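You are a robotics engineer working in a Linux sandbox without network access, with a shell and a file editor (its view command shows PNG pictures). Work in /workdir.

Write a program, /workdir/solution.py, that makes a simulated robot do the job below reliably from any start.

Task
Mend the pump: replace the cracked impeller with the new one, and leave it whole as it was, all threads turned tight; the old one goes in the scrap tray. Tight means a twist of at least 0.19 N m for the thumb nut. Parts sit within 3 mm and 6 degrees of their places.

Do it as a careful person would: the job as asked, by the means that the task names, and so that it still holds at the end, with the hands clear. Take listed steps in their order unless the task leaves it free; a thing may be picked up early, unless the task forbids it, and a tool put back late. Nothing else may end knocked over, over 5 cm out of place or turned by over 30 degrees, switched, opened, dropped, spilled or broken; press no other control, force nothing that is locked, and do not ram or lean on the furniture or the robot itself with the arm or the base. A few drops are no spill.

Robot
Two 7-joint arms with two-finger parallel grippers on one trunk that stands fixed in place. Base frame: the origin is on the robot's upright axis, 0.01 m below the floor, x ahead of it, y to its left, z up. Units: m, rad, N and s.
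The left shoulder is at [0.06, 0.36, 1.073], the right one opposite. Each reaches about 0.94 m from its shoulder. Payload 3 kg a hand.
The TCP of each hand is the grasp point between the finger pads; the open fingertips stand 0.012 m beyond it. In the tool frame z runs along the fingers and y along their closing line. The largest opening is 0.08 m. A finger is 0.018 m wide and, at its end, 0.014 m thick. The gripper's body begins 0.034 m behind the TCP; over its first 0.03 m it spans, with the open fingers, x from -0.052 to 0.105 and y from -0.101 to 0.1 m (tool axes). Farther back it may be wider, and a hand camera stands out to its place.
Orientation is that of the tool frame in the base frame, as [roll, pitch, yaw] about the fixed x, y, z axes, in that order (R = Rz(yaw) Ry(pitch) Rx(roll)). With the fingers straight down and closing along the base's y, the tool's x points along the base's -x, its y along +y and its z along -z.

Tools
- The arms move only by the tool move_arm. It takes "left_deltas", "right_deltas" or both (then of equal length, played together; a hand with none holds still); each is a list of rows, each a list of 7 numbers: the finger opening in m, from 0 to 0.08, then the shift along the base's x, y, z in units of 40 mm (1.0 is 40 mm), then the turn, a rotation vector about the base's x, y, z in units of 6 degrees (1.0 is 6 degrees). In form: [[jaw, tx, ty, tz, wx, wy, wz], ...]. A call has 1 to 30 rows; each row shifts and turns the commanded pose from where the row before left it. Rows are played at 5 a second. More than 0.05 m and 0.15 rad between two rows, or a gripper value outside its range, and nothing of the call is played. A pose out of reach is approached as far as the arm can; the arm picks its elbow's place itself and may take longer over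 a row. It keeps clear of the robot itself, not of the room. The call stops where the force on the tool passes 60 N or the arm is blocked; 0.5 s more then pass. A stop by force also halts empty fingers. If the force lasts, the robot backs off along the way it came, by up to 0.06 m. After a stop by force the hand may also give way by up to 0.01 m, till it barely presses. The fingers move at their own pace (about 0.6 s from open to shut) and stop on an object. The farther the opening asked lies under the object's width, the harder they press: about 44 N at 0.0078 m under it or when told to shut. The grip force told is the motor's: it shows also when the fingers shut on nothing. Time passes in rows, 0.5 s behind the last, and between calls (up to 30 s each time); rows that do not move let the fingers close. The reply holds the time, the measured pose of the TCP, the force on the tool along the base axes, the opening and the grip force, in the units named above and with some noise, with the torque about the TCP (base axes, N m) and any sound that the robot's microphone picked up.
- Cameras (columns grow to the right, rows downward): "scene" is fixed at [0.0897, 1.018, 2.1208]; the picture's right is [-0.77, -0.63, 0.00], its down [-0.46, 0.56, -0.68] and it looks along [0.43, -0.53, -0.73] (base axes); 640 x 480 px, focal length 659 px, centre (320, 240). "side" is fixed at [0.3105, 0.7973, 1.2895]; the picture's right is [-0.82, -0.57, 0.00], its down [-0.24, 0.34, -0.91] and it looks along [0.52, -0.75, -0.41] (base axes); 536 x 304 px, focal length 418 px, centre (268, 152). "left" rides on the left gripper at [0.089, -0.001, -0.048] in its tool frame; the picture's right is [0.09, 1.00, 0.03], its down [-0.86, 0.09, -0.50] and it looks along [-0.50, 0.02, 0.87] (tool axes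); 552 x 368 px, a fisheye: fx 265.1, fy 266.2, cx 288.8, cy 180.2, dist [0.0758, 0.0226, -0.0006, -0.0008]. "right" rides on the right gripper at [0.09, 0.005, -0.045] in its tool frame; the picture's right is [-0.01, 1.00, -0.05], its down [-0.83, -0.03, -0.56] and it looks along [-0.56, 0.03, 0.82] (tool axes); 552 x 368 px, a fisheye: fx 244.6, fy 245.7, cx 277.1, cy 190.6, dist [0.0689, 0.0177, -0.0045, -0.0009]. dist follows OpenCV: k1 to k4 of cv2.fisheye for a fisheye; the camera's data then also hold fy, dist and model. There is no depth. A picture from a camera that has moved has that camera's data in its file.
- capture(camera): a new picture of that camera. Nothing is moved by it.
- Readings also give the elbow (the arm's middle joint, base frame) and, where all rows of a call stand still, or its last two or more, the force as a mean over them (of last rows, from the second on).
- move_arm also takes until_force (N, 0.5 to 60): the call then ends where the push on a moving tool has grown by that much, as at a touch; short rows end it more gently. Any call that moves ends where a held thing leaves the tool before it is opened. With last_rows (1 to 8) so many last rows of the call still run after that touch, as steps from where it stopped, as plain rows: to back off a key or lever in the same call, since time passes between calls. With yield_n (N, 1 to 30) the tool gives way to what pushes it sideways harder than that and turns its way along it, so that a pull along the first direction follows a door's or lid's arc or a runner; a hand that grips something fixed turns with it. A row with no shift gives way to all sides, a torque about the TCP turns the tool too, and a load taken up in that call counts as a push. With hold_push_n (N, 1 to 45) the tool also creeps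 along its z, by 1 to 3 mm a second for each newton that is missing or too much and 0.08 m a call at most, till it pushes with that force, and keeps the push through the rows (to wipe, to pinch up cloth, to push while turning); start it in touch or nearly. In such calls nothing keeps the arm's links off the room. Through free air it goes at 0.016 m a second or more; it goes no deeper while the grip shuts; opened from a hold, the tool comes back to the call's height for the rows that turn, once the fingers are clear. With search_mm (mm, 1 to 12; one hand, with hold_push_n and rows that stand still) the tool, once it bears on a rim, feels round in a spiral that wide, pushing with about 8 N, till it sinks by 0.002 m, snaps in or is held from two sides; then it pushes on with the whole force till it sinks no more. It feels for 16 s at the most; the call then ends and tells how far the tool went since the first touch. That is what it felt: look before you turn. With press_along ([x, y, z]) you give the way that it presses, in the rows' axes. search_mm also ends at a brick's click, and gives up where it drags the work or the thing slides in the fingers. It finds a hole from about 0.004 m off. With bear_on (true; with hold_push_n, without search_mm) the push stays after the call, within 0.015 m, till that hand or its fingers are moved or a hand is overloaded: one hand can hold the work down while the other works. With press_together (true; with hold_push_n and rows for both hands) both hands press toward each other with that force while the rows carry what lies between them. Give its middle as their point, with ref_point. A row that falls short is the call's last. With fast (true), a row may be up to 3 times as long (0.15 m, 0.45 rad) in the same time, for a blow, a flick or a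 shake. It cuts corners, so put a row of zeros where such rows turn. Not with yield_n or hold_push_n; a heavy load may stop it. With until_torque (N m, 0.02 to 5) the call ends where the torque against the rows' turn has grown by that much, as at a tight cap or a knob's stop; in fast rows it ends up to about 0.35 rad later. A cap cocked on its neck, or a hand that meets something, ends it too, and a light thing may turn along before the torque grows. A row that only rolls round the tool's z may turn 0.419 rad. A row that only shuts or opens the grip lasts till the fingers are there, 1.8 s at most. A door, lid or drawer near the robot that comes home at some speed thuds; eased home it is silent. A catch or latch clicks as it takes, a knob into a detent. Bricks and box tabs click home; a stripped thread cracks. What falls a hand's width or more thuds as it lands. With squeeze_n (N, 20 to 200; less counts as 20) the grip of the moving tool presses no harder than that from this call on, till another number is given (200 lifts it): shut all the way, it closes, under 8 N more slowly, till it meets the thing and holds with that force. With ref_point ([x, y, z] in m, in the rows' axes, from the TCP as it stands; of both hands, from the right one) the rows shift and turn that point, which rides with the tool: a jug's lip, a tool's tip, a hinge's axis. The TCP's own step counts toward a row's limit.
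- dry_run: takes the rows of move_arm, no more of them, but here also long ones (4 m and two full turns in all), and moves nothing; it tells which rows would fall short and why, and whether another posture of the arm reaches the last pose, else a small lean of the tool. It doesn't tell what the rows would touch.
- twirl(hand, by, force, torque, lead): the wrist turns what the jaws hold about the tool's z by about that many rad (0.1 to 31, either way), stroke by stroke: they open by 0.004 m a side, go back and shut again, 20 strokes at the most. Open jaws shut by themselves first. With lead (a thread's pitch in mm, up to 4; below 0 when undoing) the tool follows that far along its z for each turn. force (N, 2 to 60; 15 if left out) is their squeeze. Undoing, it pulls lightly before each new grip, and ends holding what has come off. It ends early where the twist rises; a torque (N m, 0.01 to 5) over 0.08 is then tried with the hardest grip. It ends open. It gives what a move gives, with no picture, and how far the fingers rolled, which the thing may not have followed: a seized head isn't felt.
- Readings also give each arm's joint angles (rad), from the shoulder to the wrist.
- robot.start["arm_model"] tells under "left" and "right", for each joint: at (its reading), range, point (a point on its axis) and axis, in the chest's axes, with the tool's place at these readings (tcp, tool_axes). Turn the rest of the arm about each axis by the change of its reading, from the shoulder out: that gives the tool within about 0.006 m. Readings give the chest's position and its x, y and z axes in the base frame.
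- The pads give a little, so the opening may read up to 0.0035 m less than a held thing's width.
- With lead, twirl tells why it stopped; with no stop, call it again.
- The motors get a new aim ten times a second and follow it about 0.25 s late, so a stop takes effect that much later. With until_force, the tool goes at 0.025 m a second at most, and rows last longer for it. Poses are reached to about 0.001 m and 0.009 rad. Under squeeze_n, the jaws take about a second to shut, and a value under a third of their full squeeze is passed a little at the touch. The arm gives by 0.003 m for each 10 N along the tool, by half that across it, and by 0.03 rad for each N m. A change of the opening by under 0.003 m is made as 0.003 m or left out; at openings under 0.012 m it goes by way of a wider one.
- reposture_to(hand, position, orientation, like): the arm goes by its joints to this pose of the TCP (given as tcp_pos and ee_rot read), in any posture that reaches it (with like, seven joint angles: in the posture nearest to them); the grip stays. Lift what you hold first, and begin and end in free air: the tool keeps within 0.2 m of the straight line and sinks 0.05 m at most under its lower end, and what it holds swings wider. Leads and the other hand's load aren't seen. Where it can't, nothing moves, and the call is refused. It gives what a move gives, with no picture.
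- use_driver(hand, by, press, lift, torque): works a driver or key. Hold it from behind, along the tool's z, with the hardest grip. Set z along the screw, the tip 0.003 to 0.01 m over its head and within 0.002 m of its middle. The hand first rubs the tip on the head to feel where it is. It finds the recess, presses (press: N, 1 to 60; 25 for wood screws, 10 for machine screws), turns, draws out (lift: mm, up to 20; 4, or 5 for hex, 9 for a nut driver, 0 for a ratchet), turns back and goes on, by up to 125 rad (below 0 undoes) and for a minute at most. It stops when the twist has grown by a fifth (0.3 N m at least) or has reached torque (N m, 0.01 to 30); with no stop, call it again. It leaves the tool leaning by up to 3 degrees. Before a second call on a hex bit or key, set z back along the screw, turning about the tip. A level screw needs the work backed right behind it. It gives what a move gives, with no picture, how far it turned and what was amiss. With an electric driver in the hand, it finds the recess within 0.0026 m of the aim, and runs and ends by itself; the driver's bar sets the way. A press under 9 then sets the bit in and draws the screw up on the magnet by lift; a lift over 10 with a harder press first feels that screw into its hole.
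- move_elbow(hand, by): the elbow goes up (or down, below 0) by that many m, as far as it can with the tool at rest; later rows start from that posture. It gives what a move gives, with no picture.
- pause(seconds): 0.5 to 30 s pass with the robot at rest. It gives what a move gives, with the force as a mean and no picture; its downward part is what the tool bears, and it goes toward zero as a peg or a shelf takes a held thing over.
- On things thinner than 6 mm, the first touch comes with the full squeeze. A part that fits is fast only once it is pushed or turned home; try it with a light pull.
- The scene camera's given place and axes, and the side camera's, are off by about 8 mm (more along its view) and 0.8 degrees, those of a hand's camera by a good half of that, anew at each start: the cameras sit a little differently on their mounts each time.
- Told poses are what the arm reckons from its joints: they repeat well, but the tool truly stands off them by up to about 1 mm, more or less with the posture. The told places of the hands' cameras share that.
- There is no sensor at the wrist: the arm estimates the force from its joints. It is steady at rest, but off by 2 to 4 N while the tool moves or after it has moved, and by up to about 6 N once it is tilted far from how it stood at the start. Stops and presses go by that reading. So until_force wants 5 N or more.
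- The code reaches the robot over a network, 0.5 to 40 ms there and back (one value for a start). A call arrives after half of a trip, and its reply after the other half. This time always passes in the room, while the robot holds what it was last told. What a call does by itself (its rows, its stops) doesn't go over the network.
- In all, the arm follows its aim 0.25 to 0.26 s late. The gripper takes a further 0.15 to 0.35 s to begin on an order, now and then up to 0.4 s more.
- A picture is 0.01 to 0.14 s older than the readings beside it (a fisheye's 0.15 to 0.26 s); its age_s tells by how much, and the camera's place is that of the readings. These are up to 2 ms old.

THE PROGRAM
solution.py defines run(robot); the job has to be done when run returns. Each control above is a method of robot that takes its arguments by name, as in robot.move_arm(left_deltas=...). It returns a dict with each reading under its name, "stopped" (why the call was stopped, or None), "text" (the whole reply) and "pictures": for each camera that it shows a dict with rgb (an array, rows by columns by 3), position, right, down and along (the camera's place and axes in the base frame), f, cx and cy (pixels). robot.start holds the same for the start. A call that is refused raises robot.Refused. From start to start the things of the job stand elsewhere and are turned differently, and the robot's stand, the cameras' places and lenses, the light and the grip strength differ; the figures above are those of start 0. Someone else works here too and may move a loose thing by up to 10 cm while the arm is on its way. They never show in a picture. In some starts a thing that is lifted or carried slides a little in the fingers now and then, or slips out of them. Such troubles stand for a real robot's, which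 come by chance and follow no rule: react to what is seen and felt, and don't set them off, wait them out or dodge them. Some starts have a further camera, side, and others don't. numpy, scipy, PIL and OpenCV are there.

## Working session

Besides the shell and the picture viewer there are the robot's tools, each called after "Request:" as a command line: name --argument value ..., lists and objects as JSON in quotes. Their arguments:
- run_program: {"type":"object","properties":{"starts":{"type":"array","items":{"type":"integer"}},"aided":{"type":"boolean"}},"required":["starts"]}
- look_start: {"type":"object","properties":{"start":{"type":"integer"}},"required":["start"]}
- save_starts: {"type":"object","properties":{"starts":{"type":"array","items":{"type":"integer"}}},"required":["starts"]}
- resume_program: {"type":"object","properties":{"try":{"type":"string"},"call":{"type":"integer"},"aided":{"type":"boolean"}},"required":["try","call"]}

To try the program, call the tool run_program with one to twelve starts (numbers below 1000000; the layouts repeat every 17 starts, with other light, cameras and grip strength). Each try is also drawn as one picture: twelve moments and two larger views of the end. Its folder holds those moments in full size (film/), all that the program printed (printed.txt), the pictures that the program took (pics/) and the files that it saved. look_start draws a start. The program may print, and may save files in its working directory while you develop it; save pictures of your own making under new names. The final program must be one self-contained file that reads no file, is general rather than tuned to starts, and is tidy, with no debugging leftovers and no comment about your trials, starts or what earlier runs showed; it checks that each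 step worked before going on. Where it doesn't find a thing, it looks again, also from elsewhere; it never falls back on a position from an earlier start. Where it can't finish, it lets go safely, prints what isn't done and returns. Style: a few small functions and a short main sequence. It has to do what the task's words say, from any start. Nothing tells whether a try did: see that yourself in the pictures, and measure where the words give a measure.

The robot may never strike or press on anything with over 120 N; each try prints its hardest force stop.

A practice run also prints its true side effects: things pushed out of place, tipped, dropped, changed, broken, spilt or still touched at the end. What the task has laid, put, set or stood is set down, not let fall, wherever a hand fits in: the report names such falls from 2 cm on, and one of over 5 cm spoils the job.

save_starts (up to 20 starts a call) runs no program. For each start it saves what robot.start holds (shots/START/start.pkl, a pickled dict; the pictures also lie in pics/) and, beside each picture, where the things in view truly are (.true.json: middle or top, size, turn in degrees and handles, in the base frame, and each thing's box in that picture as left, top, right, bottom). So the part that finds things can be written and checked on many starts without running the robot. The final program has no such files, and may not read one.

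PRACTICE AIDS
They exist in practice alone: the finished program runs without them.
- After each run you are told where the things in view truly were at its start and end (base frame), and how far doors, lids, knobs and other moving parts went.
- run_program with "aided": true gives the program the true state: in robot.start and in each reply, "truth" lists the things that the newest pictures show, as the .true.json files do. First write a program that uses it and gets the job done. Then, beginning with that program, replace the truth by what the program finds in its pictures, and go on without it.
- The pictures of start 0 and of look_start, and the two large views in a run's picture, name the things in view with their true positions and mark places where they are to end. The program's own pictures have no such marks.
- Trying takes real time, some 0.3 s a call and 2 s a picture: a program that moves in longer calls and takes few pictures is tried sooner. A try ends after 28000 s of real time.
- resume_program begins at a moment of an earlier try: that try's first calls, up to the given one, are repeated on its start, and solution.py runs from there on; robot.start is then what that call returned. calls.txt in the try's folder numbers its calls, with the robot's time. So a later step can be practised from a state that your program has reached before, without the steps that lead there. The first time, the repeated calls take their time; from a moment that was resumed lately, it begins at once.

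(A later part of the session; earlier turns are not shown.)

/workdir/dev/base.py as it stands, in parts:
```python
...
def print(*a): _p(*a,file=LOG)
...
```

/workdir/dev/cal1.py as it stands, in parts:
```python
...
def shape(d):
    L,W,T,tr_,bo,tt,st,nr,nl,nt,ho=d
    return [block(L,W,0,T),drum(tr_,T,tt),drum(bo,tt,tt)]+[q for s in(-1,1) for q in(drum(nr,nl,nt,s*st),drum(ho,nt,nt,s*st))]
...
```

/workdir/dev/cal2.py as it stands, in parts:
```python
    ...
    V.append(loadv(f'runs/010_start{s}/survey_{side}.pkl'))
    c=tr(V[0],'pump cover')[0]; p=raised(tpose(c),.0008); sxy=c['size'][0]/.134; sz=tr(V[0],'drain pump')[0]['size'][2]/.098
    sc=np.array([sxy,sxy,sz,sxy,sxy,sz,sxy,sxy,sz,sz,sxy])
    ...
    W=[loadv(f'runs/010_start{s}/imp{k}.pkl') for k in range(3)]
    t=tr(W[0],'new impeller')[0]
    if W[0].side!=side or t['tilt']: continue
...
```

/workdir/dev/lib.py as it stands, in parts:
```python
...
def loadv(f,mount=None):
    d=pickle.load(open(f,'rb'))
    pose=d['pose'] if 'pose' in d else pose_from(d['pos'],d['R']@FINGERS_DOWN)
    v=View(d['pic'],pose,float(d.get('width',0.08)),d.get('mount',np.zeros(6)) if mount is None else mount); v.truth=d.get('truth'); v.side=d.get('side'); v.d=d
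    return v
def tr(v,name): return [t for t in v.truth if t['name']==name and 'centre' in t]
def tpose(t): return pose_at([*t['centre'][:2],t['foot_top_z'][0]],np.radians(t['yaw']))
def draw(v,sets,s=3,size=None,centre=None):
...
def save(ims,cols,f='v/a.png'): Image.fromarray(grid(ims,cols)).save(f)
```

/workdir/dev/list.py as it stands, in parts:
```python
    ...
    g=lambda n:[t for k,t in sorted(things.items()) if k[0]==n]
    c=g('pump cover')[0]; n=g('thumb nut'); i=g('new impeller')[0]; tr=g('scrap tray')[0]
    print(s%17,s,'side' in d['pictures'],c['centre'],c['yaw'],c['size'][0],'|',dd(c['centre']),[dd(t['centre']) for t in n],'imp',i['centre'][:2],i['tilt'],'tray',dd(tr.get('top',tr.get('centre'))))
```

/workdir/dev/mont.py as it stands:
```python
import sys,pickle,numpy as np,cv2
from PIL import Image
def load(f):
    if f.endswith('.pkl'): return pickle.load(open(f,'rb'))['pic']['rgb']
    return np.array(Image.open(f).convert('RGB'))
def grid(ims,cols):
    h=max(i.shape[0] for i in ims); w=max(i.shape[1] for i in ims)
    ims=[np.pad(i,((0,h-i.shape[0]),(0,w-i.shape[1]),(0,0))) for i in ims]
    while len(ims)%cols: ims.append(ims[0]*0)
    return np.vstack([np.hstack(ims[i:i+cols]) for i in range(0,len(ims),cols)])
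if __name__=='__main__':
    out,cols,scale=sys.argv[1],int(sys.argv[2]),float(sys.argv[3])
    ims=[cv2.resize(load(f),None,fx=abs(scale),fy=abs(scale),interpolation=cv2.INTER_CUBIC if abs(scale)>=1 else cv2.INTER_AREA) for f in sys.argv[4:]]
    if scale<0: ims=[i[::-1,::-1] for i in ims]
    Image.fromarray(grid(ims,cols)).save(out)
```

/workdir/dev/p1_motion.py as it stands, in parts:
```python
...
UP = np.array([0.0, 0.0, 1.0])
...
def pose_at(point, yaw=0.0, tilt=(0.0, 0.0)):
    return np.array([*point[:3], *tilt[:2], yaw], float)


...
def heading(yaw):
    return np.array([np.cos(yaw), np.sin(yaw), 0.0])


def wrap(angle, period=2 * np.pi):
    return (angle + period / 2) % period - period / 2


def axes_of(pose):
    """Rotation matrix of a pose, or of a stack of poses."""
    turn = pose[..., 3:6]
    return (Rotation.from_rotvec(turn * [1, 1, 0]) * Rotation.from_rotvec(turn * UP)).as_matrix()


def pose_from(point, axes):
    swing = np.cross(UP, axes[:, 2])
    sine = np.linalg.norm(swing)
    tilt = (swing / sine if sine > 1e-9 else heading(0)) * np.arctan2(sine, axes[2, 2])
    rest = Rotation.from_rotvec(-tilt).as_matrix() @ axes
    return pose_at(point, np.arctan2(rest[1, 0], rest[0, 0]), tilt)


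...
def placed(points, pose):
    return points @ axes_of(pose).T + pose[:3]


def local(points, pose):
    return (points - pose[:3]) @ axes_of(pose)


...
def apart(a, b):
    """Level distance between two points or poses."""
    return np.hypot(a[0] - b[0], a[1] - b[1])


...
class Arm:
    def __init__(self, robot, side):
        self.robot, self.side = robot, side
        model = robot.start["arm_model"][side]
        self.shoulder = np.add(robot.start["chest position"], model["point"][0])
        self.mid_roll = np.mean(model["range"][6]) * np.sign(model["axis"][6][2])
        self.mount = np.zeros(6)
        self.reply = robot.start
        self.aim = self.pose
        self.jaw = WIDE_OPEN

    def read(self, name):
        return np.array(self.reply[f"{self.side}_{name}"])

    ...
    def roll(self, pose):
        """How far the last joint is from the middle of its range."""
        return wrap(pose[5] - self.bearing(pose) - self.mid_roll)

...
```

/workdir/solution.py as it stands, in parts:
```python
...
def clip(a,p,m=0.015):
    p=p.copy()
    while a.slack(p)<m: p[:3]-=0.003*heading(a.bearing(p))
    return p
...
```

View /workdir/v/a.png

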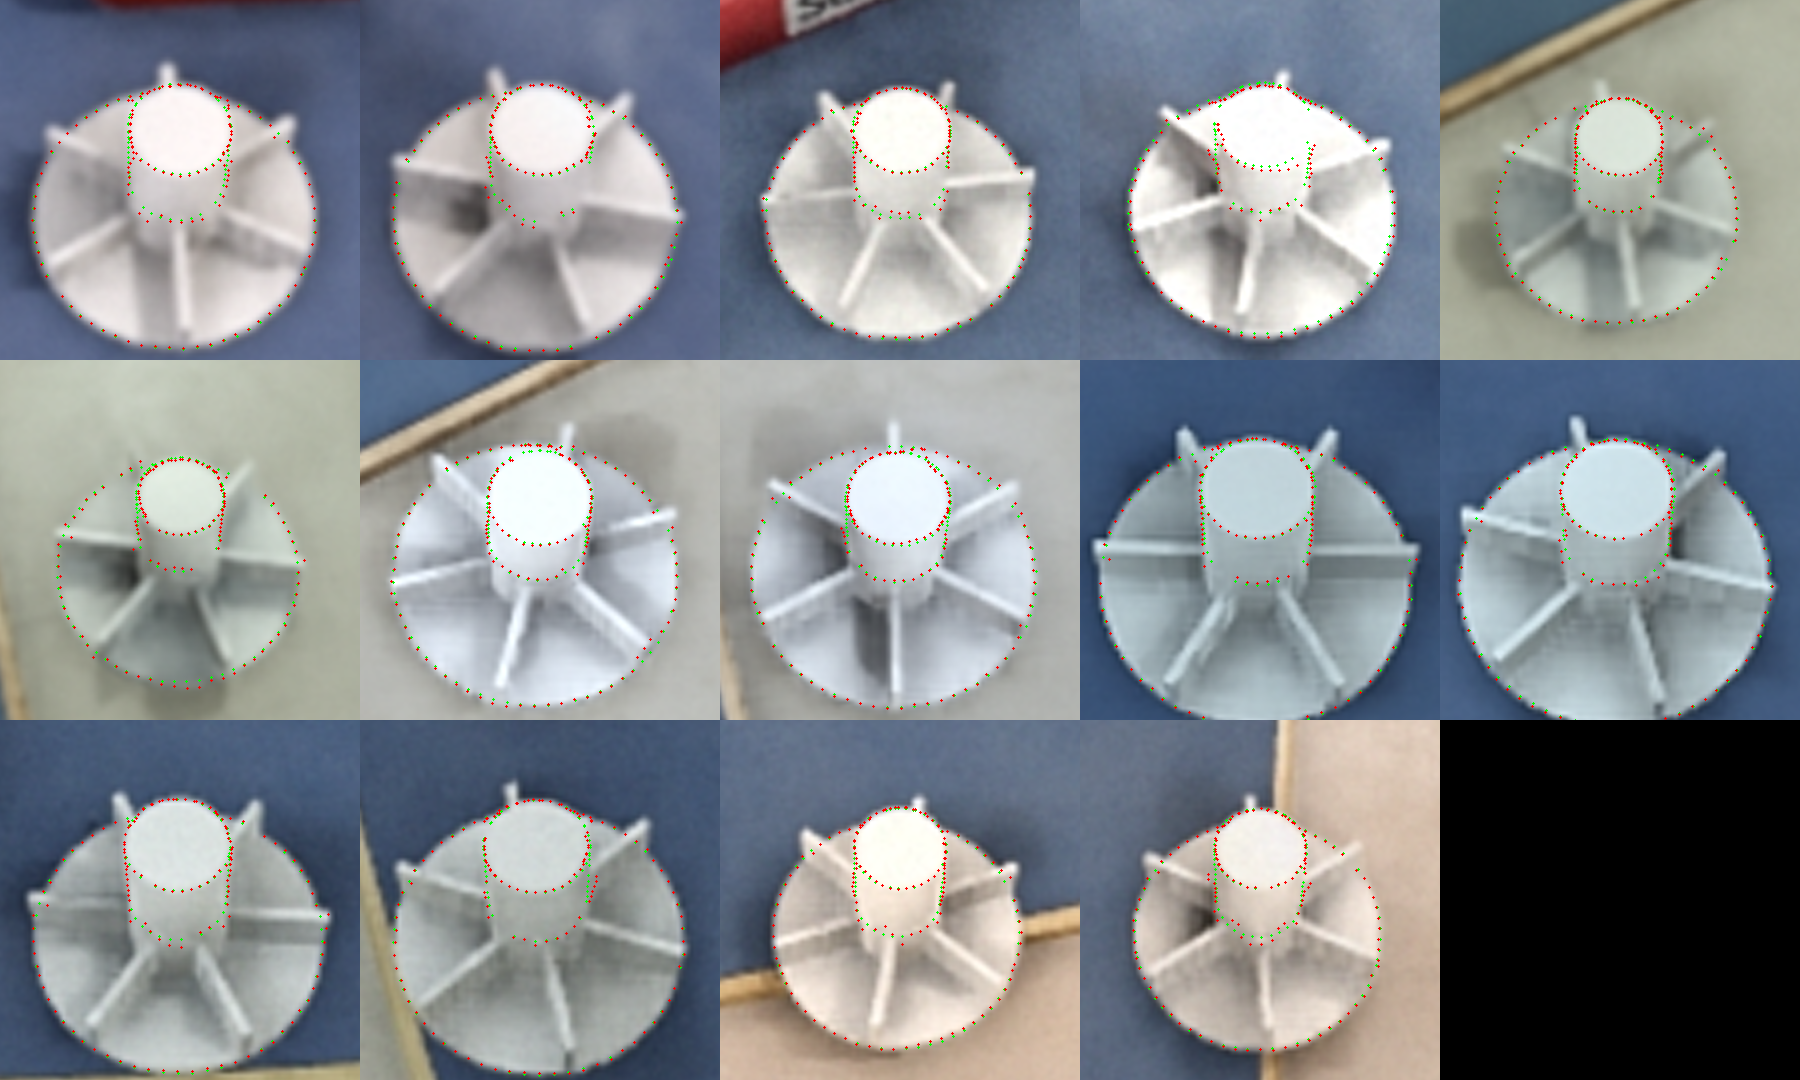

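View /workdir/v/b.png

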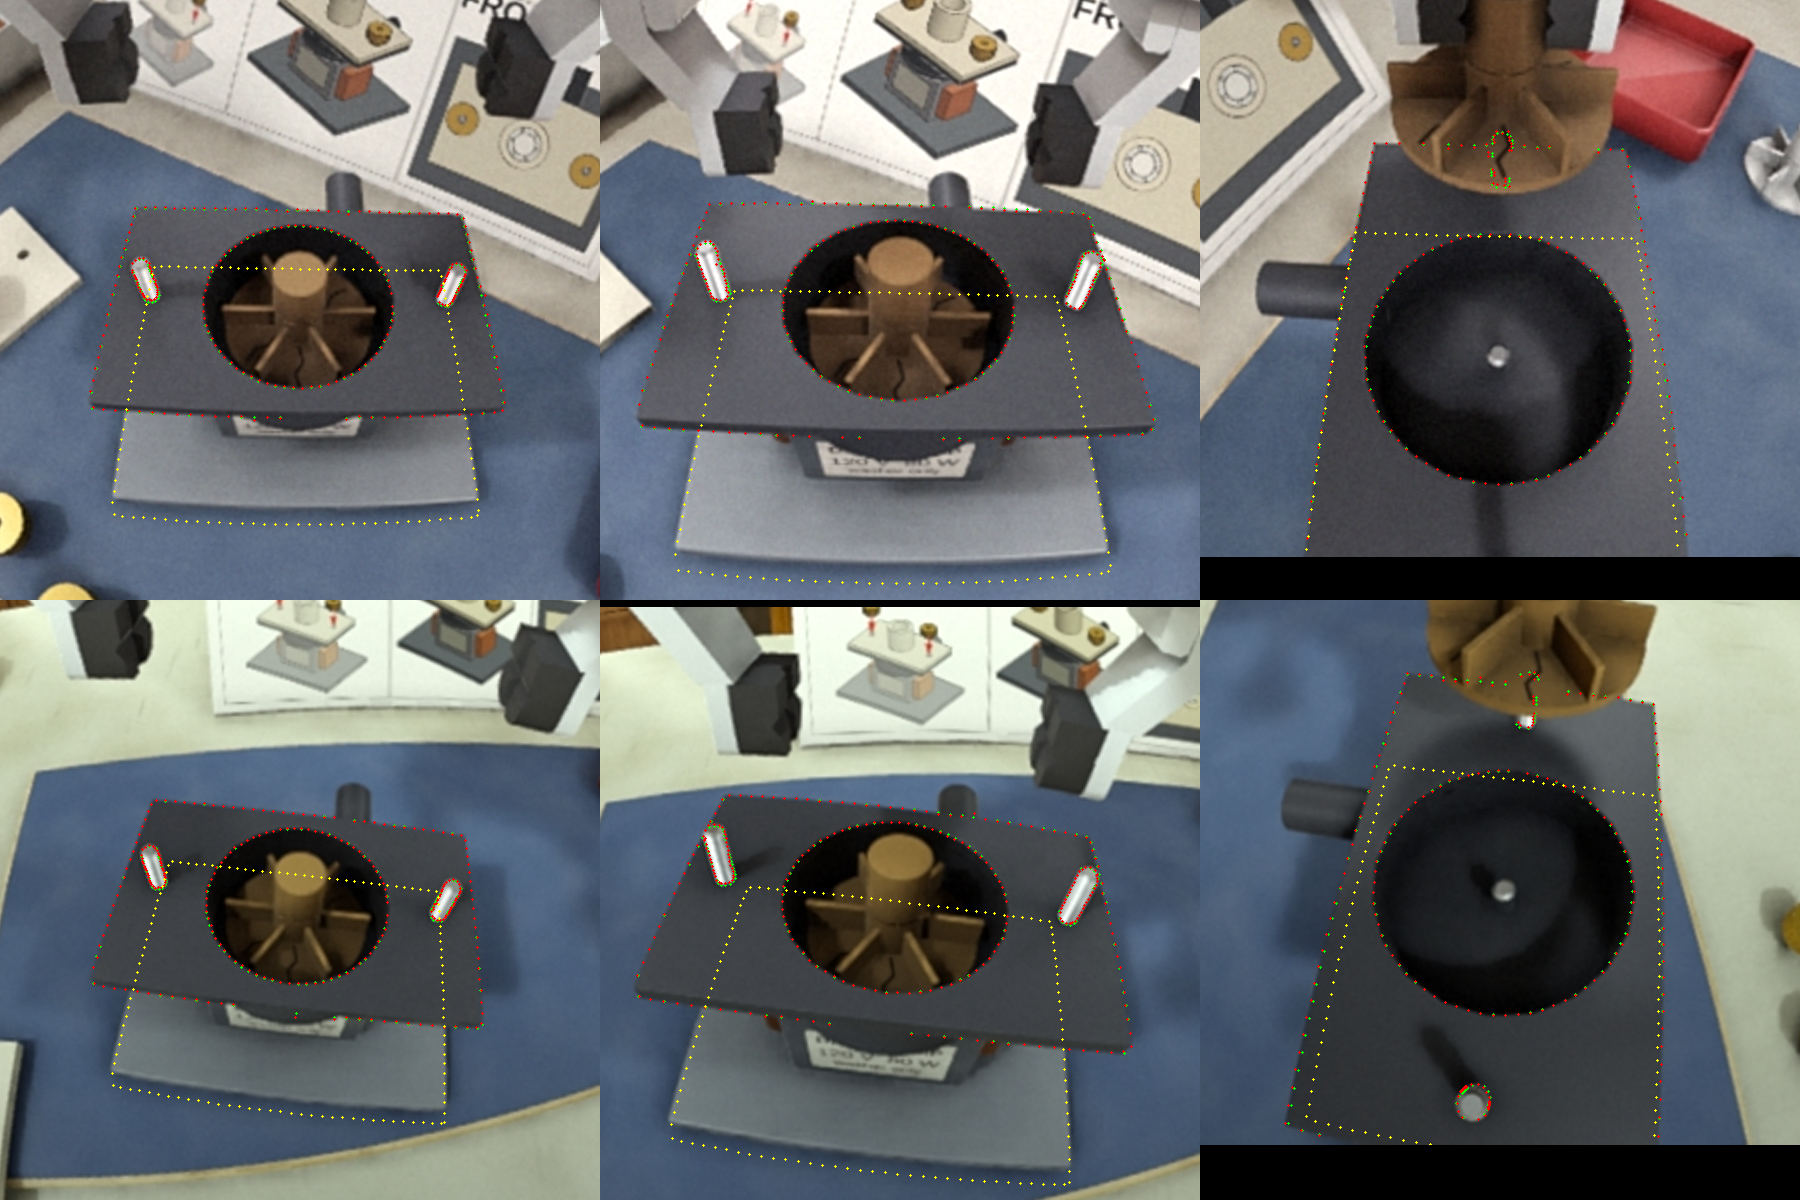

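```bash
cd /workdir && sed -n '/^def run/,$p' runs/009_start1/solution.py | tail -42; tail -45 runs/009_start1/log.txt | cut -c1-210
```

```text
def run(robot):
    a=Arm(robot,'left')
    yaw=np.radians(39); mid=yaw-np.pi/2; h=0.82; op=0.033
    a.grip(op); a.go(a.cp+[0,0,0.05])
    a.go([0.5603,0.3188,a.cp[2]],down(0),jaw=0.036); a.go([0.5603,0.3188,0.84]); settle(a,[0.5603,0.3188,0.8148]); a.grip(0,squeeze_n=200)
    a.go([0.5603,0.3188,0.95]); n=np.array([0.7314,0.2288,0.9055]); a.go([*n[:2],0.95],down(mid+h))
    for off in ([1.5,0],[0,1.5],[-2.2,0],[0,-2.2],[1,1]):
        p=n+rz(mid+h)@np.array([*off,0])/1000
        settle(a,p+[0,0,0.014],down(mid+h))
        a.go(a.cp-[0,0,0.022],step=0.002,until_force=6,tag='nut %s'%off)
        print('    rel',np.round(rz(-mid-h)@(a.pos-n)*1e3,1))
        a.rows([(0,Z,Z)]*3,hold_push_n=8,search_mm=3); a.sync(); a.show('search')
        print('    rel',np.round(rz(-mid-h)@(a.pos-n)*1e3,1))
        tell(a.snap('nut_%g_%g'%tuple(off)),('thumb nut','drain pump'))
        if off!=[1,1]:
            a.go(None,down(mid+h+0.1),tag=None)
            a.go(a.cp+[0,0,0.014],step=0.003,until_force=16,tag='up')
    turn=[(0,Z,Z)]+[(0,-UP*0.41/6283,-UP*0.41)]*4
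    back=[(op,Z,Z)]+[(op,Z,UP*0.41)]*4
    a.rows(turn,squeeze_n=30); a.show('first')
    for k in range(8):
        a.grip(op,tag=None); a.go(None,down(mid+h),turn=0.4,tag=None); a.grip(0,tag=None)
        a.go(a.cp-[0,0,0.00026],down(mid-h),turn=[0.41,0.2][k%2],until_torque=[0.15,0.15,0.25,0.25][k%4],tag='ut %d'%k)
    a.grip(op); a.go(a.cp+[0,0,0.05]); n=np.array([0.666,0.3098,0.9005]); a.go([*n[:2],a.cp[2]],down(mid+h)); settle(a,n+[0,0,0.02]); settle(a,n)
    big=0
    for k in range(13):
        a.grip(op,tag=None); a.go(None,down(mid+h),turn=0.4,tag=None); a.grip(0,squeeze_n=30 if big<12 else 200)
        T=[];E=[]
        for j in range(16):
            a.rows([(0,-UP*0.1/6283,-UP*0.1)]); T.append(a.g('wrist_torque')[2]); E.append(Rot.from_matrix(a.R@a.cR.T).as_rotvec()[2])
            if 'sound' in a.r['text'] or 'crack' in a.r['text'] or a.r['stopped']: a.show('!!')
            big+=T[-1]>0.4
        print(k,'T',np.array(T),'\n   E',np.round(E,3)); tell(a.snap('on%d'%k),('thumb nut','drain pump'))
        if big>34: break
       drain pump [0.702, 0.274, 0.847] -50.0 0 | thumb nut [0.664, 0.311, 0.892] -38.0 0 | thumb nut [0.731, 0.23, 0.895] -13.0 0
grip t 718.8 p [0.6659 0.3099 0.9009] e [-0.1  0.1  0.9] [-0.002  0.     0.004] F [ 0.2 -0.3 -1.6] T [ 0.06 -0.03  0.31] w 0.0248 28.0
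2 T [ 0.1   0.3   0.22  0.17  0.18  0.11  0.09  0.14  0.12  0.13  0.09  0.01 -0.06  0.14  0.09  0.13] 
   E [0.006 0.009 0.006 0.008 0.007 0.009 0.004 0.008 0.004 0.008 0.001 0.003 0.006 0.003 0.007 0.009]
       drain pump [0.702, 0.274, 0.847] -50.0 0 | thumb nut [0.664, 0.31, 0.892] -130.0 0 | thumb nut [0.731, 0.23, 0.895] -13.0 0
grip t 734.7 p [0.666  0.3099 0.9003] e [0.  0.1 0.6] [0.001 0.002 0.011] F [-0.6 -0.1 -0.6] T [-0.04  0.03  0.18] w 0.0246 27.5
3 T [ 0.07  0.17  0.22  0.24  0.1   0.2   0.2   0.15  0.01  0.22  0.35  0.22  0.22  0.05  0.17 -0.06] 
   E [0.005 0.011 0.004 0.004 0.003 0.011 0.004 0.005 0.004 0.011 0.005 0.005 0.004 0.011 0.005 0.005]
       drain pump [0.702, 0.274, 0.847] -50.0 0 | thumb nut [0.664, 0.31, 0.892] 137.0 0 | thumb nut [0.731, 0.23, 0.895] -13.0 0
grip t 750.8 p [0.6658 0.3102 0.9002] e [-0.2  0.4  0.7] [-0.004  0.     0.006] F [-0.3 -0.4  1.1] T [ 0.02 -0.02  0.08] w 0.0244 27.8
4 T [ 0.13  0.14  0.06 -0.05  0.16  0.07  0.21  0.02  0.11  0.1   0.15  0.14 -0.03  0.04 -0.06  0.29] 
   E [0.003 0.009 0.004 0.01  0.005 0.013 0.006 0.005 0.009 0.006 0.01  0.009 0.004 0.011 0.01  0.009]
       drain pump [0.702, 0.274, 0.847] -50.0 0 | thumb nut [0.664, 0.311, 0.891] 45.0 0 | thumb nut [0.732, 0.231, 0.895] -13.0 0
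grip t 766.6 p [0.6658 0.3098 0.8996] e [-0.2  0.   0.4] [-0.002  0.     0.006] F [0.1 1.3 0.6] T [-0.01  0.01 -0.08] w 0.0244 28.0
5 T [-0.02  0.02  0.21  0.09  0.12  0.15  0.28  0.25  0.07  0.13  0.05  0.06  0.18  0.31  0.33  0.47] 
   E [0.008 0.007 0.009 0.004 0.007 0.011 0.008 0.003 0.007 0.006 0.007 0.005 0.008 0.011 0.014 0.021]
       drain pump [0.702, 0.274, 0.847] -50.0 0 | thumb nut [0.665, 0.311, 0.891] -48.0 0 | thumb nut [0.732, 0.231, 0.895] -13.0 0
grip t 782.2 p [0.6655 0.3102 0.8994] e [-0.5  0.4  0.4] [-0.006  0.     0.012] F [-0.8 -1.4  0.2] T [ 0.16 -0.16  0.16] w 0.0243 28.8
6 T [0.38 0.45 0.39 0.29 0.19 0.29 0.34 0.23 0.32 0.32 0.2  0.47 0.5  0.29 0.23 0.2 ] 
   E [0.019 0.014 0.018 0.015 0.007 0.016 0.018 0.014 0.012 0.011 0.012 0.012 0.016 0.013 0.014 0.005]
       drain pump [0.702, 0.274, 0.847] -50.0 0 | thumb nut [0.665, 0.31, 0.891] -54.0 0 | thumb nut [0.732, 0.23, 0.895] -13.0 0
grip t 798.3 p [0.6664 0.3101 0.8995] e [0.4 0.3 0.8] [0.    0.001 0.01 ] F [ 2.3  2.2 -0.6] T [-0.31 -0.02  0.08] w 0.0244 27.1
7 T [0.33 0.44 0.27 0.36 0.27 0.22 0.54 0.48 0.29 0.31 0.17 0.29 0.38 0.3  0.28 0.32] 
   E [0.013 0.016 0.016 0.01  0.009 0.011 0.02  0.015 0.014 0.011 0.006 0.016 0.018 0.013 0.01  0.013]
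       drain pump [0.702, 0.274, 0.847] -50.0 0 | thumb nut [0.665, 0.31, 0.891] -56.0 0 | thumb nut [0.732, 0.23, 0.895] -13.0 0
grip t 814.2 p [0.6657 0.3097 0.8987] e [-0.3 -0.1  0.2] [-0.     0.002  0.003] F [ 0.   2.2 -0.2] T [-0.43 -0.06 -0.02] w 0.0248 28.7
8 T [0.01 0.4  0.35 0.23 0.3  0.06 0.49 0.44 0.29 0.1  0.19 0.38 0.53 0.39 0.33 0.36] 
   E [0.012 0.018 0.017 0.01  0.014 0.01  0.015 0.014 0.016 0.007 0.011 0.011 0.015 0.011 0.014 0.011]
       drain pump [0.703, 0.274, 0.847] -50.0 0 | thumb nut [0.665, 0.31, 0.891] -58.0 0 | thumb nut [0.732, 0.23, 0.895] -13.0 0
grip t 830.1 p [0.6661 0.3099 0.8988] e [0.1 0.1 0.6] [-0.001  0.     0.01 ] F [-0.9 -0.6 -0.6] T [ 0.01 -0.14  0.19] w 0.0249 27.9
9 T [0.09 0.35 0.43 0.49 0.12 0.07 0.13 0.35 0.2  0.25 0.12 0.24 0.43 0.45 0.36 0.3 ] 
   E [0.008 0.019 0.018 0.011 0.009 0.011 0.013 0.019 0.012 0.011 0.005 0.009 0.018 0.015 0.012 0.005]
       drain pump [0.703, 0.274, 0.847] -50.0 0 | thumb nut [0.665, 0.31, 0.891] -60.0 0 | thumb nut [0.732, 0.23, 0.895] -13.0 0
grip t 845.9 p [0.6659 0.31   0.8981] e [-0.1  0.2  0.1] [-0.001 -0.002  0.008] F [ 0.3 -0.1 -1.8] T [ 0.17 -0.03  0.22] w 0.0246 48.0
10 T [0.32 0.45 0.64 0.53 0.39 0.37 0.28 0.34 0.82 0.54 0.3  0.27 0.29 0.4  0.56 0.51] 
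   E [0.012 0.014 0.023 0.02  0.019 0.014 0.013 0.017 0.025 0.02  0.016 0.014 0.009 0.02  0.023 0.018]
       drain pump [0.703, 0.274, 0.847] -50.0 0 | thumb nut [0.665, 0.31, 0.891] -67.0 0 | thumb nut [0.732, 0.23, 0.895] -14.0 0
grip t 861.4 p [0.6655 0.3099 0.8985] e [-0.5  0.1  0.8] [ 0.    -0.     0.008] F [ 0.3  0.  -1.4] T [ 0.37 -0.02  0.36] w 0.0248 48.1
11 T [0.41 0.39 0.3  0.8  0.62 0.51 0.21 0.15 0.39 0.49 0.53 0.33 0.18 0.4  0.73 0.65] 
   E [0.019 0.009 0.014 0.022 0.017 0.02  0.015 0.007 0.019 0.02  0.022 0.016 0.011 0.015 0.028 0.018]
       drain pump [0.703, 0.273, 0.847] -50.0 0 | thumb nut [0.665, 0.31, 0.891] -71.0 0 | thumb nut [0.732, 0.23, 0.895] -14.0 0
grip t 877.2 p [0.6653 0.31   0.898 ] e [-0.7  0.2  0.6] [-0.001  0.     0.004] F [-0.1  0.5  0.5] T [ 0.13 -0.03  0.03] w 0.0244 47.8
12 T [0.52 0.36 0.24 0.44 0.71 0.56 0.29 0.34 0.3  0.55 0.41 0.49 0.39 0.29 0.63 0.83] 
   E [0.021 0.017 0.01  0.017 0.024 0.023 0.015 0.014 0.012 0.023 0.024 0.014 0.013 0.01  0.019 0.027]
       drain pump [0.703, 0.273, 0.847] -50.0 0 | thumb nut [0.665, 0.31, 0.891] -74.0 0 | thumb nut [0.732, 0.23, 0.895] -14.0 0
```

```bash
cd /workdir
cat > dev/p2_vision.py <<'E'


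# ---------------------------------------------------------------- shapes

class Solid:
    """A convex, upright piece of a thing. A flat one stands for the rim of a face or of a hole."""

    def __init__(self, plan, low, high, colour):
        self.plan, self.low, self.high, self.colour = np.array(plan), low, high, colour
        self.corners = np.array([[x, y, z] for z in {low, high} for x, y in plan])
        self.planes = np.unique(ConvexHull(self.corners).equations.round(7), axis=0) if high > low else None

    def changed(self, scale=(1, 1, 1), shift=(0, 0, 0)):
        low, high = np.array([self.low, self.high]) * scale[2] + shift[2]
        return Solid(self.plan * scale[:2] + shift[:2], low, high, self.colour)

    def hides(self, points, eye):
        if self.planes is None:
            return np.zeros(len(points), bool)
        start = points @ self.planes[:, :3].T + self.planes[:, 3] + 1e-4
        slope = (eye - points) @ self.planes[:, :3].T + 1e-12
        return np.where(slope < 0, -start / slope, 0).max(axis=1) < np.where(slope > 0, -start / slope, 1).min(axis=1)

    def outline(self, eye):
        """Points of the outline as seen from the eye, and the outline's direction at each."""
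        rays = Rotation.align_vectors(UP, self.corners.mean(axis=0) - eye)[0].apply(self.corners - eye)
        ring = self.corners[cv2.convexHull(np.float32(rays[:, :2] / rays[:, 2:]), returnPoints=False)[:, 0]]
        sides = np.roll(ring, -1, axis=0) - ring
        ends = np.cumsum(np.linalg.norm(sides, axis=1))
        way = np.linspace(0, ends[-1], int(160 * np.sqrt(ends[-1])) + 2)[1:-1]
        side = np.searchsorted(ends, way)
        along = unit(sides[side])
        return ring[side] + sides[side] - along * (ends[side] - way)[:, None], along


def drum(radius, low, high, colour=None, x=0.0):
    return Solid([radius * heading(a)[:2] + [x, 0] for a in np.radians(np.arange(0, 360, 10))], low, high, colour)


def rim(radius, height, x=0.0):
    return drum(radius, height, height, x=x)


def block(length, width, low, high, colour=None, x=0.0, y=0.0):
    return Solid(np.array([[-1, -1], [1, -1], [1, 1], [-1, 1]]) * [length / 2, width / 2] + [x, y], low, high, colour)


# Proportions of the things; their real size is measured. The housing's origin is the middle of its flange.
STUD_OFFSET, STUD_HEIGHT, PLATE_HEIGHT, FLANGE_HEIGHT, CHAMBER_DEPTH = 0.0521, 0.0187, 0.0059, 0.079, 0.020
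STUDS = [drum(0.0029, 0, 0.018, x=x) for x in (-STUD_OFFSET, STUD_OFFSET)]
HOUSING = [block(0.1337, 0.0824, -0.0047, 0, "dark"), rim(0.0333, 0), *STUDS]
COVER = [block(0.1337, 0.0824, 0.0007, PLATE_HEIGHT, "pale"), drum(0.0192, PLATE_HEIGHT, 0.038), rim(0.013, 0.038)]
NUT = [drum(0.01275, 0.0058, 0.016, "brass"), rim(0.003, 0.016)]
TRAY = [block(0.118, 0.096, 0.002, 0.026, "red")]


def impeller_shape(colour):
    return [drum(0.0276, 0.0012, 0.0033, colour), drum(0.0088, 0.016, 0.0355, colour), rim(0.0088, 0.0355)]


# ---------------------------------------------------------------- pictures

# Hue (middle and spread in degrees), then the ranges of saturation and of brightness beside the table's.
COLOURS = {
    "blue": (220, 32, 0.25, 1.0, 0.08, 9.0),
    "red": (355, 22, 0.45, 1.0, 0.15, 9.0),
    "brass": (47, 22, 0.25, 1.0, 0.12, 9.0),
    "brown": (27, 17, 0.25, 1.0, 0.04, 1.2),
    "pale": (0, 180, 0.0, 0.27, 0.45, 9.0),
    "dark": (0, 180, 0.0, 0.42, 0.0, 0.7),
}


def has_colour(rgb, name):
    hue, spread, dullest, richest, darkest, brightest = COLOURS[name]
    h, s, v = cv2.split(cv2.cvtColor(np.maximum(rgb, 1e-3), cv2.COLOR_RGB2HSV))
    return (abs(wrap(h - hue, 360)) <= spread) & (s >= dullest) & (s <= richest) & (v > darkest + 0.002) & (v < brightest)


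class View:
    """A picture of a hand's fisheye camera. The mount corrects the camera's told place and axes."""

    def __init__(self, picture, hand, opening, mount):
        self.picture, self.hand, self.mount = picture, hand, mount
        self.blinds = [(block(0.022, 0.02, -0.013, 0.03, y=side * (opening / 2 + 0.0095)), hand) for side in (-1, 1)]
        rgb = cv2.GaussianBlur(np.float32(picture["rgb"]), (0, 0), 0.7)
        light, dull = rgb.max(axis=2), rgb.min(axis=2)
        whiteness = 2 * dull - light
        self.rgb = rgb / np.maximum(np.median(rgb[whiteness >= np.percentile(whiteness, 75)], axis=0), 1)

    def eye(self, change=np.zeros(6)):
        return self.picture["position"] + axes_of(self.hand) @ (self.mount + change)[:3]

    def project(self, points, change=np.zeros(6)):
        lens = self.picture
        turn = Rotation.from_rotvec(axes_of(self.hand) @ (self.mount + change)[3:])
        rays = (points - self.eye(change)) @ turn.apply([lens["right"], lens["down"], lens["along"]]).T
        aside = np.hypot(rays[..., :1], rays[..., 1:2]) + 1e-12
        angle = np.minimum(np.arctan2(aside, rays[..., 2:]), 1.5)
        bent = angle * np.polyval([*lens["dist"][::-1], 1], angle ** 2)
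        return rays[..., :2] * bent / aside * [lens["f"], lens["fy"]] + [lens["cx"], lens["cy"]]

    def sample(self, pixels):
        return cv2.remap(self.rgb, np.float32(pixels), None, cv2.INTER_CUBIC)

    def from_above(self, grid, height):
        return self.sample(self.project(grid + height * UP))

    def shows(self, points, blinds):
        pixels = self.project(points)
        inside = np.all((pixels > 6) & (pixels < np.subtract(self.rgb.shape[1::-1], 7)), axis=1)
        hidden = [solid.hides(local(points, pose), local(self.eye(), pose)) for solid, pose in self.blinds + blinds]
        return inside & ~np.any(hidden, axis=0)


class Match:
    """The visible outline of a shape in a view, and for each of its points the likeliest edge within span pixels."""

    def __init__(self, view, shape, pose, span):
        outlines = [solid.outline(local(view.eye(), pose)) for solid in shape]
        points, along = (np.vstack(column) for column in zip(*outlines))
        pixels = view.project(placed(points, pose))
        along = unit(view.project(placed(points + 1e-4 * along, pose)) - pixels)
        inward = along[:, ::-1] * [-1, 1]
        steps = np.arange(-span - 0.75, span + 0.8, 0.25)
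        across = pixels[:, None] + inward[:, None] * steps[:, None]
        profile = np.mean([view.sample(across + along[:, None] * k) for k in (-1.5, 0, 1.5)], axis=0)
        slope = np.linalg.norm(profile[:, 4:] - profile[:, :-4], axis=2) / (profile.mean(axis=(1, 2))[:, None] + 0.3)
        peaks = slope[:, 1:-1] * (slope[:, 1:-1] > np.maximum(slope[:, 2:], slope[:, :-2]))
        merit = peaks * np.exp(-(steps[3:-3] / span) ** 2)
        self.view, self.points, self.pixels, self.inward = view, points, pixels, inward
        self.colours = np.repeat([solid.colour for solid in shape], [len(outline[0]) for outline in outlines])
        self.visible = view.shows(placed(points, pose), [(solid, pose) for solid in shape])
        self.offset = steps[3:-3][merit.argmax(axis=1)]
        self.weight = self.visible * np.clip((peaks[np.arange(len(points)), merit.argmax(axis=1)] - 0.015) / 0.04, 0, 1)

    def likeness(self):
        """From 0 to 1: how much of the outline has an edge on it and the right colour within."""
        inside = self.view.sample((self.pixels + 3 * self.inward)[None])
        coloured = [has_colour(inside, name)[0][self.visible & (self.colours == name)] for name in COLOURS]
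        on_edge = np.sum(self.weight * np.exp(-(self.offset / 1.2) ** 4)) / max(self.visible.sum(), len(self.points) / 3)
        return on_edge * np.mean(np.concatenate(coloured + [[0]]))


def nudged(pose, change):
    return pose_from(pose[:3] + change[:3], Rotation.from_rotvec(change[3:6]).as_matrix() @ axes_of(pose))


def best_change(matches, pose, freedom, change, tolerance):
    """One step toward the change of pose (6), size (3) and camera mount (6) that lays outlines on their edges."""
    def misses(change):
        moved = nudged(pose, change)
        return np.concatenate([np.sum((m.view.project(placed(m.points * (1 + change[6:9]), moved), change[9:])
                                       - m.pixels) * m.inward, axis=1) - m.offset for m in matches])

    ways = np.eye(15)[np.flatnonzero(freedom)] * np.pad(freedom, (0, 15 - len(freedom)))
    miss = misses(change)
    slopes = np.array([misses(change + 1e-3 * way) - miss for way in ways]) / 1e-3
    weighted = slopes * np.concatenate([m.weight for m in matches]) / (tolerance ** 2 + miss ** 2) / 9
    pull = weighted @ miss + ways @ change / np.sum(ways ** 2, axis=1)
    return change - np.linalg.solve(weighted @ slopes.T + np.eye(len(ways)), pull) @ ways


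def fit(shape, pose, views, freedom, spans=(8, 5, 3, 2, 2)):
    """The pose near this one that suits the views best, and its likeness in the worst of them."""
    change = np.zeros(15)
    for span in spans:
        matches = [Match(view, shape, nudged(pose, change), span) for view in views]
        for tolerance in (span / 2, span / 4):
            change = best_change(matches, pose, freedom, change, tolerance)
    pose = nudged(pose, change)
    return pose, min(Match(view, shape, pose, 3).likeness() for view in views)


# ---------------------------------------------------------------- searching a picture

CELL = 0.002


def grid_round(point, half_x, half_y, cell=CELL):
    x, y = np.meshgrid(np.arange(-half_x, half_x + cell / 2, cell), np.arange(-half_y, half_y + cell / 2, cell))
    return np.dstack([x + point[0], y + point[1], 0 * x])


def edge_field(image):
    """Two maps that tell the direction of edges, whichever side is the brighter."""
    gx, gy = (np.atleast_3d(cv2.Sobel(image, cv2.CV_32F, *order)) for order in ((1, 0), (0, 1)))
    total = np.sum(gx * gx + gy * gy, axis=2) + 0.1
    return np.sum(gx * gx - gy * gy, axis=2) / total, np.sum(2 * gx * gy, axis=2) / total


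def top_face_scores(solid, image, yaws):
    """For each yaw, a map of how much the image looks like the solid's top face there."""
    field = edge_field(image)
    colour = np.float32(has_colour(image, solid.colour)) if solid.colour else np.ones_like(field[0])
    half = int(np.linalg.norm(solid.plan, axis=1).max() / CELL) + 4
    for yaw in yaws:
        corners = solid.plan @ axes_of(pose_at(UP, yaw))[:2, :2].T / CELL + half
        face = cv2.fillConvexPoly(np.zeros((2 * half + 1,) * 2, np.float32), np.int32(corners * 16), 1, shift=4)
        face = cv2.GaussianBlur(face, (0, 0), 0.7)
        border = edge_field(face)
        edges = sum(cv2.filter2D(a, -1, b) for a, b in zip(field, border)) / np.sum(np.square(border))
        yield np.maximum(edges + 0.1, 0) * cv2.filter2D(colour, -1, face / face.sum())


def candidates(shape, view, grid, level, yaws, count):
    """The poses on this level at which the view looks most like the shape."""
    scores = 1
    for solid in shape:
        if np.ptp(solid.plan, axis=0).min() > 0.02:
            scores = scores * np.array(list(top_face_scores(solid, view.from_above(grid, level + solid.high), yaws)))
    for _ in range(count):
        yaw, row, column = np.unravel_index(scores.argmax(), scores.shape)
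        if scores.max() > 1e-4:
            yield pose_at(grid[row, column] + level * UP, yaws[yaw])
        scores[:, np.linalg.norm(grid - grid[row, column], axis=2) < 0.02] = 0


def largest_patch(mask):
    _, labels = cv2.connectedComponents(np.uint8(mask))
    return mask & (labels == np.bincount(labels[mask], minlength=1).argmax())
E
python - <<'E'
s=open('/workdir/dev/p1_motion.py').read()
s=s.replace('''def wrap(''','''def unit(vectors):
    return vectors / (np.linalg.norm(vectors, axis=-1, keepdims=True) + 1e-12)


def wrap(''')
open('/workdir/dev/p1_motion.py','w').write(s)
E
cat > dev/t1.py <<'E'
from lib import *
import time
np.set_printoptions(precision=1)
PUMP=COVER+[s.changed(shift=(x,0,PLATE_HEIGHT)) for x in(-STUD_OFFSET,STUD_OFFSET) for s in NUT]
for s in [0,1,2,3,4,5,7,8,10,12,13,16]:
    V=[loadv(f'runs/010_start{s}/survey_{k}.pkl') for k in('left','right')]
    t0=time.time()
    g=grid_round([0.8,0],0.45,0.8,0.005)
    def agree(z):
        a,b=(largest_patch(has_colour(v.from_above(g,z),'blue')) for v in V); return (a&b).sum()/((a|b).sum()+1)
    z=max(np.arange(0.55,0.98,0.005),key=agree); T=V[0].truth+V[1].truth; V[0].truth=T
    print(s,'z err %.1f iou %.2f'%((z-tr(V[0],'drain pump')[0]['foot_top_z'][0])*1e3,agree(z)),'tray',tr(V[0],'scrap tray')[0]['size'],'t %.1f'%(time.time()-t0))
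    c=tr(V[0],'blue work board')[0]['centre']; g=grid_round(c,0.3,0.45)
    for name,shape,yaws,n in(('pump cover',PUMP,np.radians(np.arange(-180,0,7.5)),2),('new impeller',impeller_shape('pale'),[0],4),('scrap tray',TRAY,np.radians(np.arange(-180,0,15)),1)):
        t=tpose(tr(V[0],name)[0]); out=[]; t0=time.time()
        for v in V:
            for p in candidates(shape,v,g,z+(FLANGE_HEIGHT if shape is PUMP else 0),yaws,n):
                q,l=fit(shape,p,[v],[.01,.01,.02,0,0,.1],(4,3,2))
                out.append('%3.0f:%.2f'%(apart(p,t)*1e3,l))
            out.append('|')
        print('    ',name,*out,'t %.1f'%(time.time()-t0))
E
python dev/t1.py
```

```text
Traceback (most recent call last):
  File "/workdir/dev/t1.py", line 12, in <module>
    print(s,'z err %.1f iou %.2f'%((z-tr(V[0],'drain pump')[0]['foot_top_z'][0])*1e3,agree(z)),'tray',tr(V[0],'scrap tray')[0]['size'],'t %.1f'%(time.time()-t0))
                                                                                                      ~~~~~~~~~~~~~~~~~~~~~^^^
IndexError: list index out of range
```

```bash
cd /workdir && python - <<'E'
s=open('dev/lib.py').read()
s=s.replace("def tr(v,name): return [t for t in v.truth if t['name']==name and 'centre' in t]","def tr(v,name): return [t if 'centre' in t else dict(t,centre=t['top'],foot_top_z=[t['top'][2]-.004,0]) for t in v.truth if t['name']==name]")
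open('dev/lib.py','w').write(s)
E
python dev/t1.py
```

```text
0 z err 4.0 iou 0.82 tray [0.122, 0.094] t 0.8Traceback (most recent call last):
  File "/workdir/dev/t1.py", line 13, in <module>
    c=tr(V[0],'blue work board')[0]['centre']; g=grid_round(c,0.3,0.45)
      ~~~~~~~~~~~~~~~~~~~~~~~~~~^^^
IndexError: list index out of range
```

```bash
cd /workdir && sed -i "s/    c=tr(V\[0\],'blue work board')\[0\]\['centre'\]; g=grid_round(c,0.3,0.45)/    c=g[largest_patch(has_colour(V[0].from_above(g,z),'blue'))].mean(0); g=grid_round(c,0.3,0.45)/" dev/t1.py && python dev/t1.py
```

```text
0 z err 4.0 iou 0.82 tray [0.122, 0.094] t 0.9
     pump cover   8:0.79 332:0.34 |  13:0.78 187:0.19 | t 4.1
     new impeller   5:0.87 327:0.44 452:0.25 400:0.44 |   5:0.87 466:0.61 369:0.38 407:0.32 | t 0.2
     scrap tray  14:0.93 |  14:0.90 | t 0.4
1 z err -8.0 iou 0.65 tray [0.105, 0.09] t 0.8
     pump cover   3:0.88 468:0.17 |  13:0.85 | t 4.0
     new impeller   3:0.90 252:0.59 406:0.41 581:0.29 |   6:0.84 329:0.56 401:0.61 271:0.66 | t 0.2
     scrap tray   4:0.56 |  12:0.40 | t 0.4
2 z err 22.0 iou 0.75 tray [0.12, 0.093] t 0.9
     pump cover  26:0.22 447:0.24 | 442:0.30 422:0.20 | t 4.0
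     new impeller   8:0.50 393:0.36 199:0.35 244:0.31 | 360:0.29 419:0.04 406:0.09 383:0.29 | t 0.2
     scrap tray  37:0.29 |  38:0.47 | t 0.5
3 z err 2.0 iou 0.76 tray [0.121, 0.087] t 0.9
     pump cover   6:0.77 391:0.23 |   3:0.82  27:0.39 | t 4.0
     new impeller   1:0.52 274:0.32 166:0.27 339:0.25 |   7:0.48 397:0.12 229:0.27 414:0.51 | t 0.2
     scrap tray   9:0.37 |   8:0.38 | t 0.5
4 z err 7.0 iou 0.67 tray [0.121, 0.088] t 0.9
     pump cover   9:0.89 327:0.21 |  18:0.92 256:0.24 | t 4.1
     new impeller   6:0.82 547:0.30 411:0.45 493:0.52 |  10:0.94 290:0.45 345:0.30 375:0.34 | t 0.2
     scrap tray  17:0.55 |  20:0.46 | t 0.5
5 z err 1.0 iou 0.63 tray [0.107, 0.088] t 0.9
     pump cover   9:0.86 571:0.30 |  16:0.90 461:0.26 | t 4.0
     new impeller  10:0.92 372:0.37 414:0.35 409:0.53 |   8:0.97 394:0.36 334:0.21 342:0.45 | t 0.2
     scrap tray  17:0.53 |  13:0.30 | t 0.4
7 z err 4.0 iou 0.80 tray [0.115, 0.09] t 0.9
     pump cover  13:0.89 320:0.25 |  22:0.78 364:0.25 | t 4.0
     new impeller   8:0.93 403:0.49 446:0.32 581:0.29 | 536:0.31  18:0.89 474:0.56 517:0.52 | t 0.2
     scrap tray  12:0.91 |  23:0.74 | t 0.4
8 z err 1.0 iou 0.74 tray [0.11, 0.091] t 0.9
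     pump cover  10:0.87 440:0.33 |   4:0.84 383:0.20 | t 4.1
     new impeller  14:0.91 166:0.33 149:0.27 446:0.48 |   6:0.86 278:0.54 323:0.38 455:0.63 | t 0.2
     scrap tray  32:0.26 |   9:0.89 | t 0.4
10 z err -3.0 iou 0.73 tray [0.114, 0.088] t 0.9
     pump cover   6:0.89 341:0.31 |   1:0.87 290:0.22 | t 4.0
     new impeller 199:0.54 422:0.46   4:0.91 363:0.31 |   1:0.88 367:0.33 464:0.58 611:0.47 | t 0.2
     scrap tray  11:0.64 |   8:0.57 | t 0.5
12 z err -6.0 iou 0.49 tray [0.112, 0.09] t 0.9
     pump cover   5:0.79 302:0.26 |  22:0.21  15:0.58 | t 4.2
     new impeller 472:0.40 642:0.39   4:0.42 596:0.26 | 321:0.52 572:0.39 393:0.24 592:0.23 | t 0.2
     scrap tray   5:0.81 |   6:0.84 | t 0.5
13 z err 15.0 iou 0.71 tray [0.116, 0.088] t 0.9
     pump cover   6:0.85 278:0.31 |  10:0.86 520:0.26 | t 4.2
     new impeller   5:0.90 418:0.52 285:0.37 510:0.29 |   5:0.89 413:0.42 271:0.46 397:0.37 | t 0.2
     scrap tray  13:0.54 |  15:0.53 | t 0.5
16 z err 15.0 iou 0.70 tray [0.112, 0.089] t 0.9
     pump cover  19:0.82 546:0.24 |   7:0.80 185:0.23 | t 4.2
     new impeller  17:0.89 512:0.45 479:0.34 364:0.50 | 302:0.43 225:0.35 368:0.61 385:0.58 | t 0.2
     scrap tray  20:0.81 |  10:0.82 | t 0.5
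```

```bash
cd /workdir && python - <<'E'
s=open('dev/p2_vision.py').read()
old=s[s.index("        profile = np.mean([view.sample"):s.index("        merit = peaks")]
new='''        before, middle, after = (view.sample(across + along[:, None] * k) for k in (-1.5, 0, 1.5))
        profile = (before + middle + after) / 3
        slope = np.linalg.norm(profile[:, 4:] - profile[:, :-4], axis=2)
        slant = np.linalg.norm(after - before, axis=2)[:, 3:-3] / 3
        peaks = (slope[:, 1:-1] > np.maximum(slope[:, 2:], slope[:, :-2])) * np.maximum(slope[:, 1:-1] - 2.5 * slant, 0)
        peaks /= profile.mean(axis=(1, 2))[:, None] + 0.3
'''
s=s.replace(old,new).replace("- 0.015) / 0.04","- 0.008) / 0.025")
open('dev/p2_vision.py','w').write(s)
E
cat > dev/t2.py <<'E'
from lib import *
cols={'pale':(230,230,230),'dark':(70,70,70),'blue':(0,0,255),'red':(255,0,0),'brown':(140,70,0),'brass':(255,220,0)}
ims=[]
for f in sys.argv[1:]:
    v=loadv(f); im=np.zeros_like(v.picture['rgb'])+np.uint8([0,120,0])
    for n,c in cols.items(): im[has_colour(v.rgb,n)]=c
    im[has_colour(v.rgb,'brass')&has_colour(v.rgb,'brown')]=(255,140,0)
    ims+=[cv2.resize(i[::-1,::-1],None,fx=.7,fy=.7,interpolation=cv2.INTER_AREA) for i in (np.uint8(np.clip(v.rgb*190,0,255)),im)]
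save(ims,4)
E
python dev/t2.py runs/010_start2/survey_{left,right}.pkl runs/010_start2/pump2.pkl runs/010_start16/survey_left.pkl runs/010_start12/survey_right.pkl runs/007_start1/{open2,coverup2}.pkl runs/007_start11/empty2.pkl
```

```text
(no output)
```

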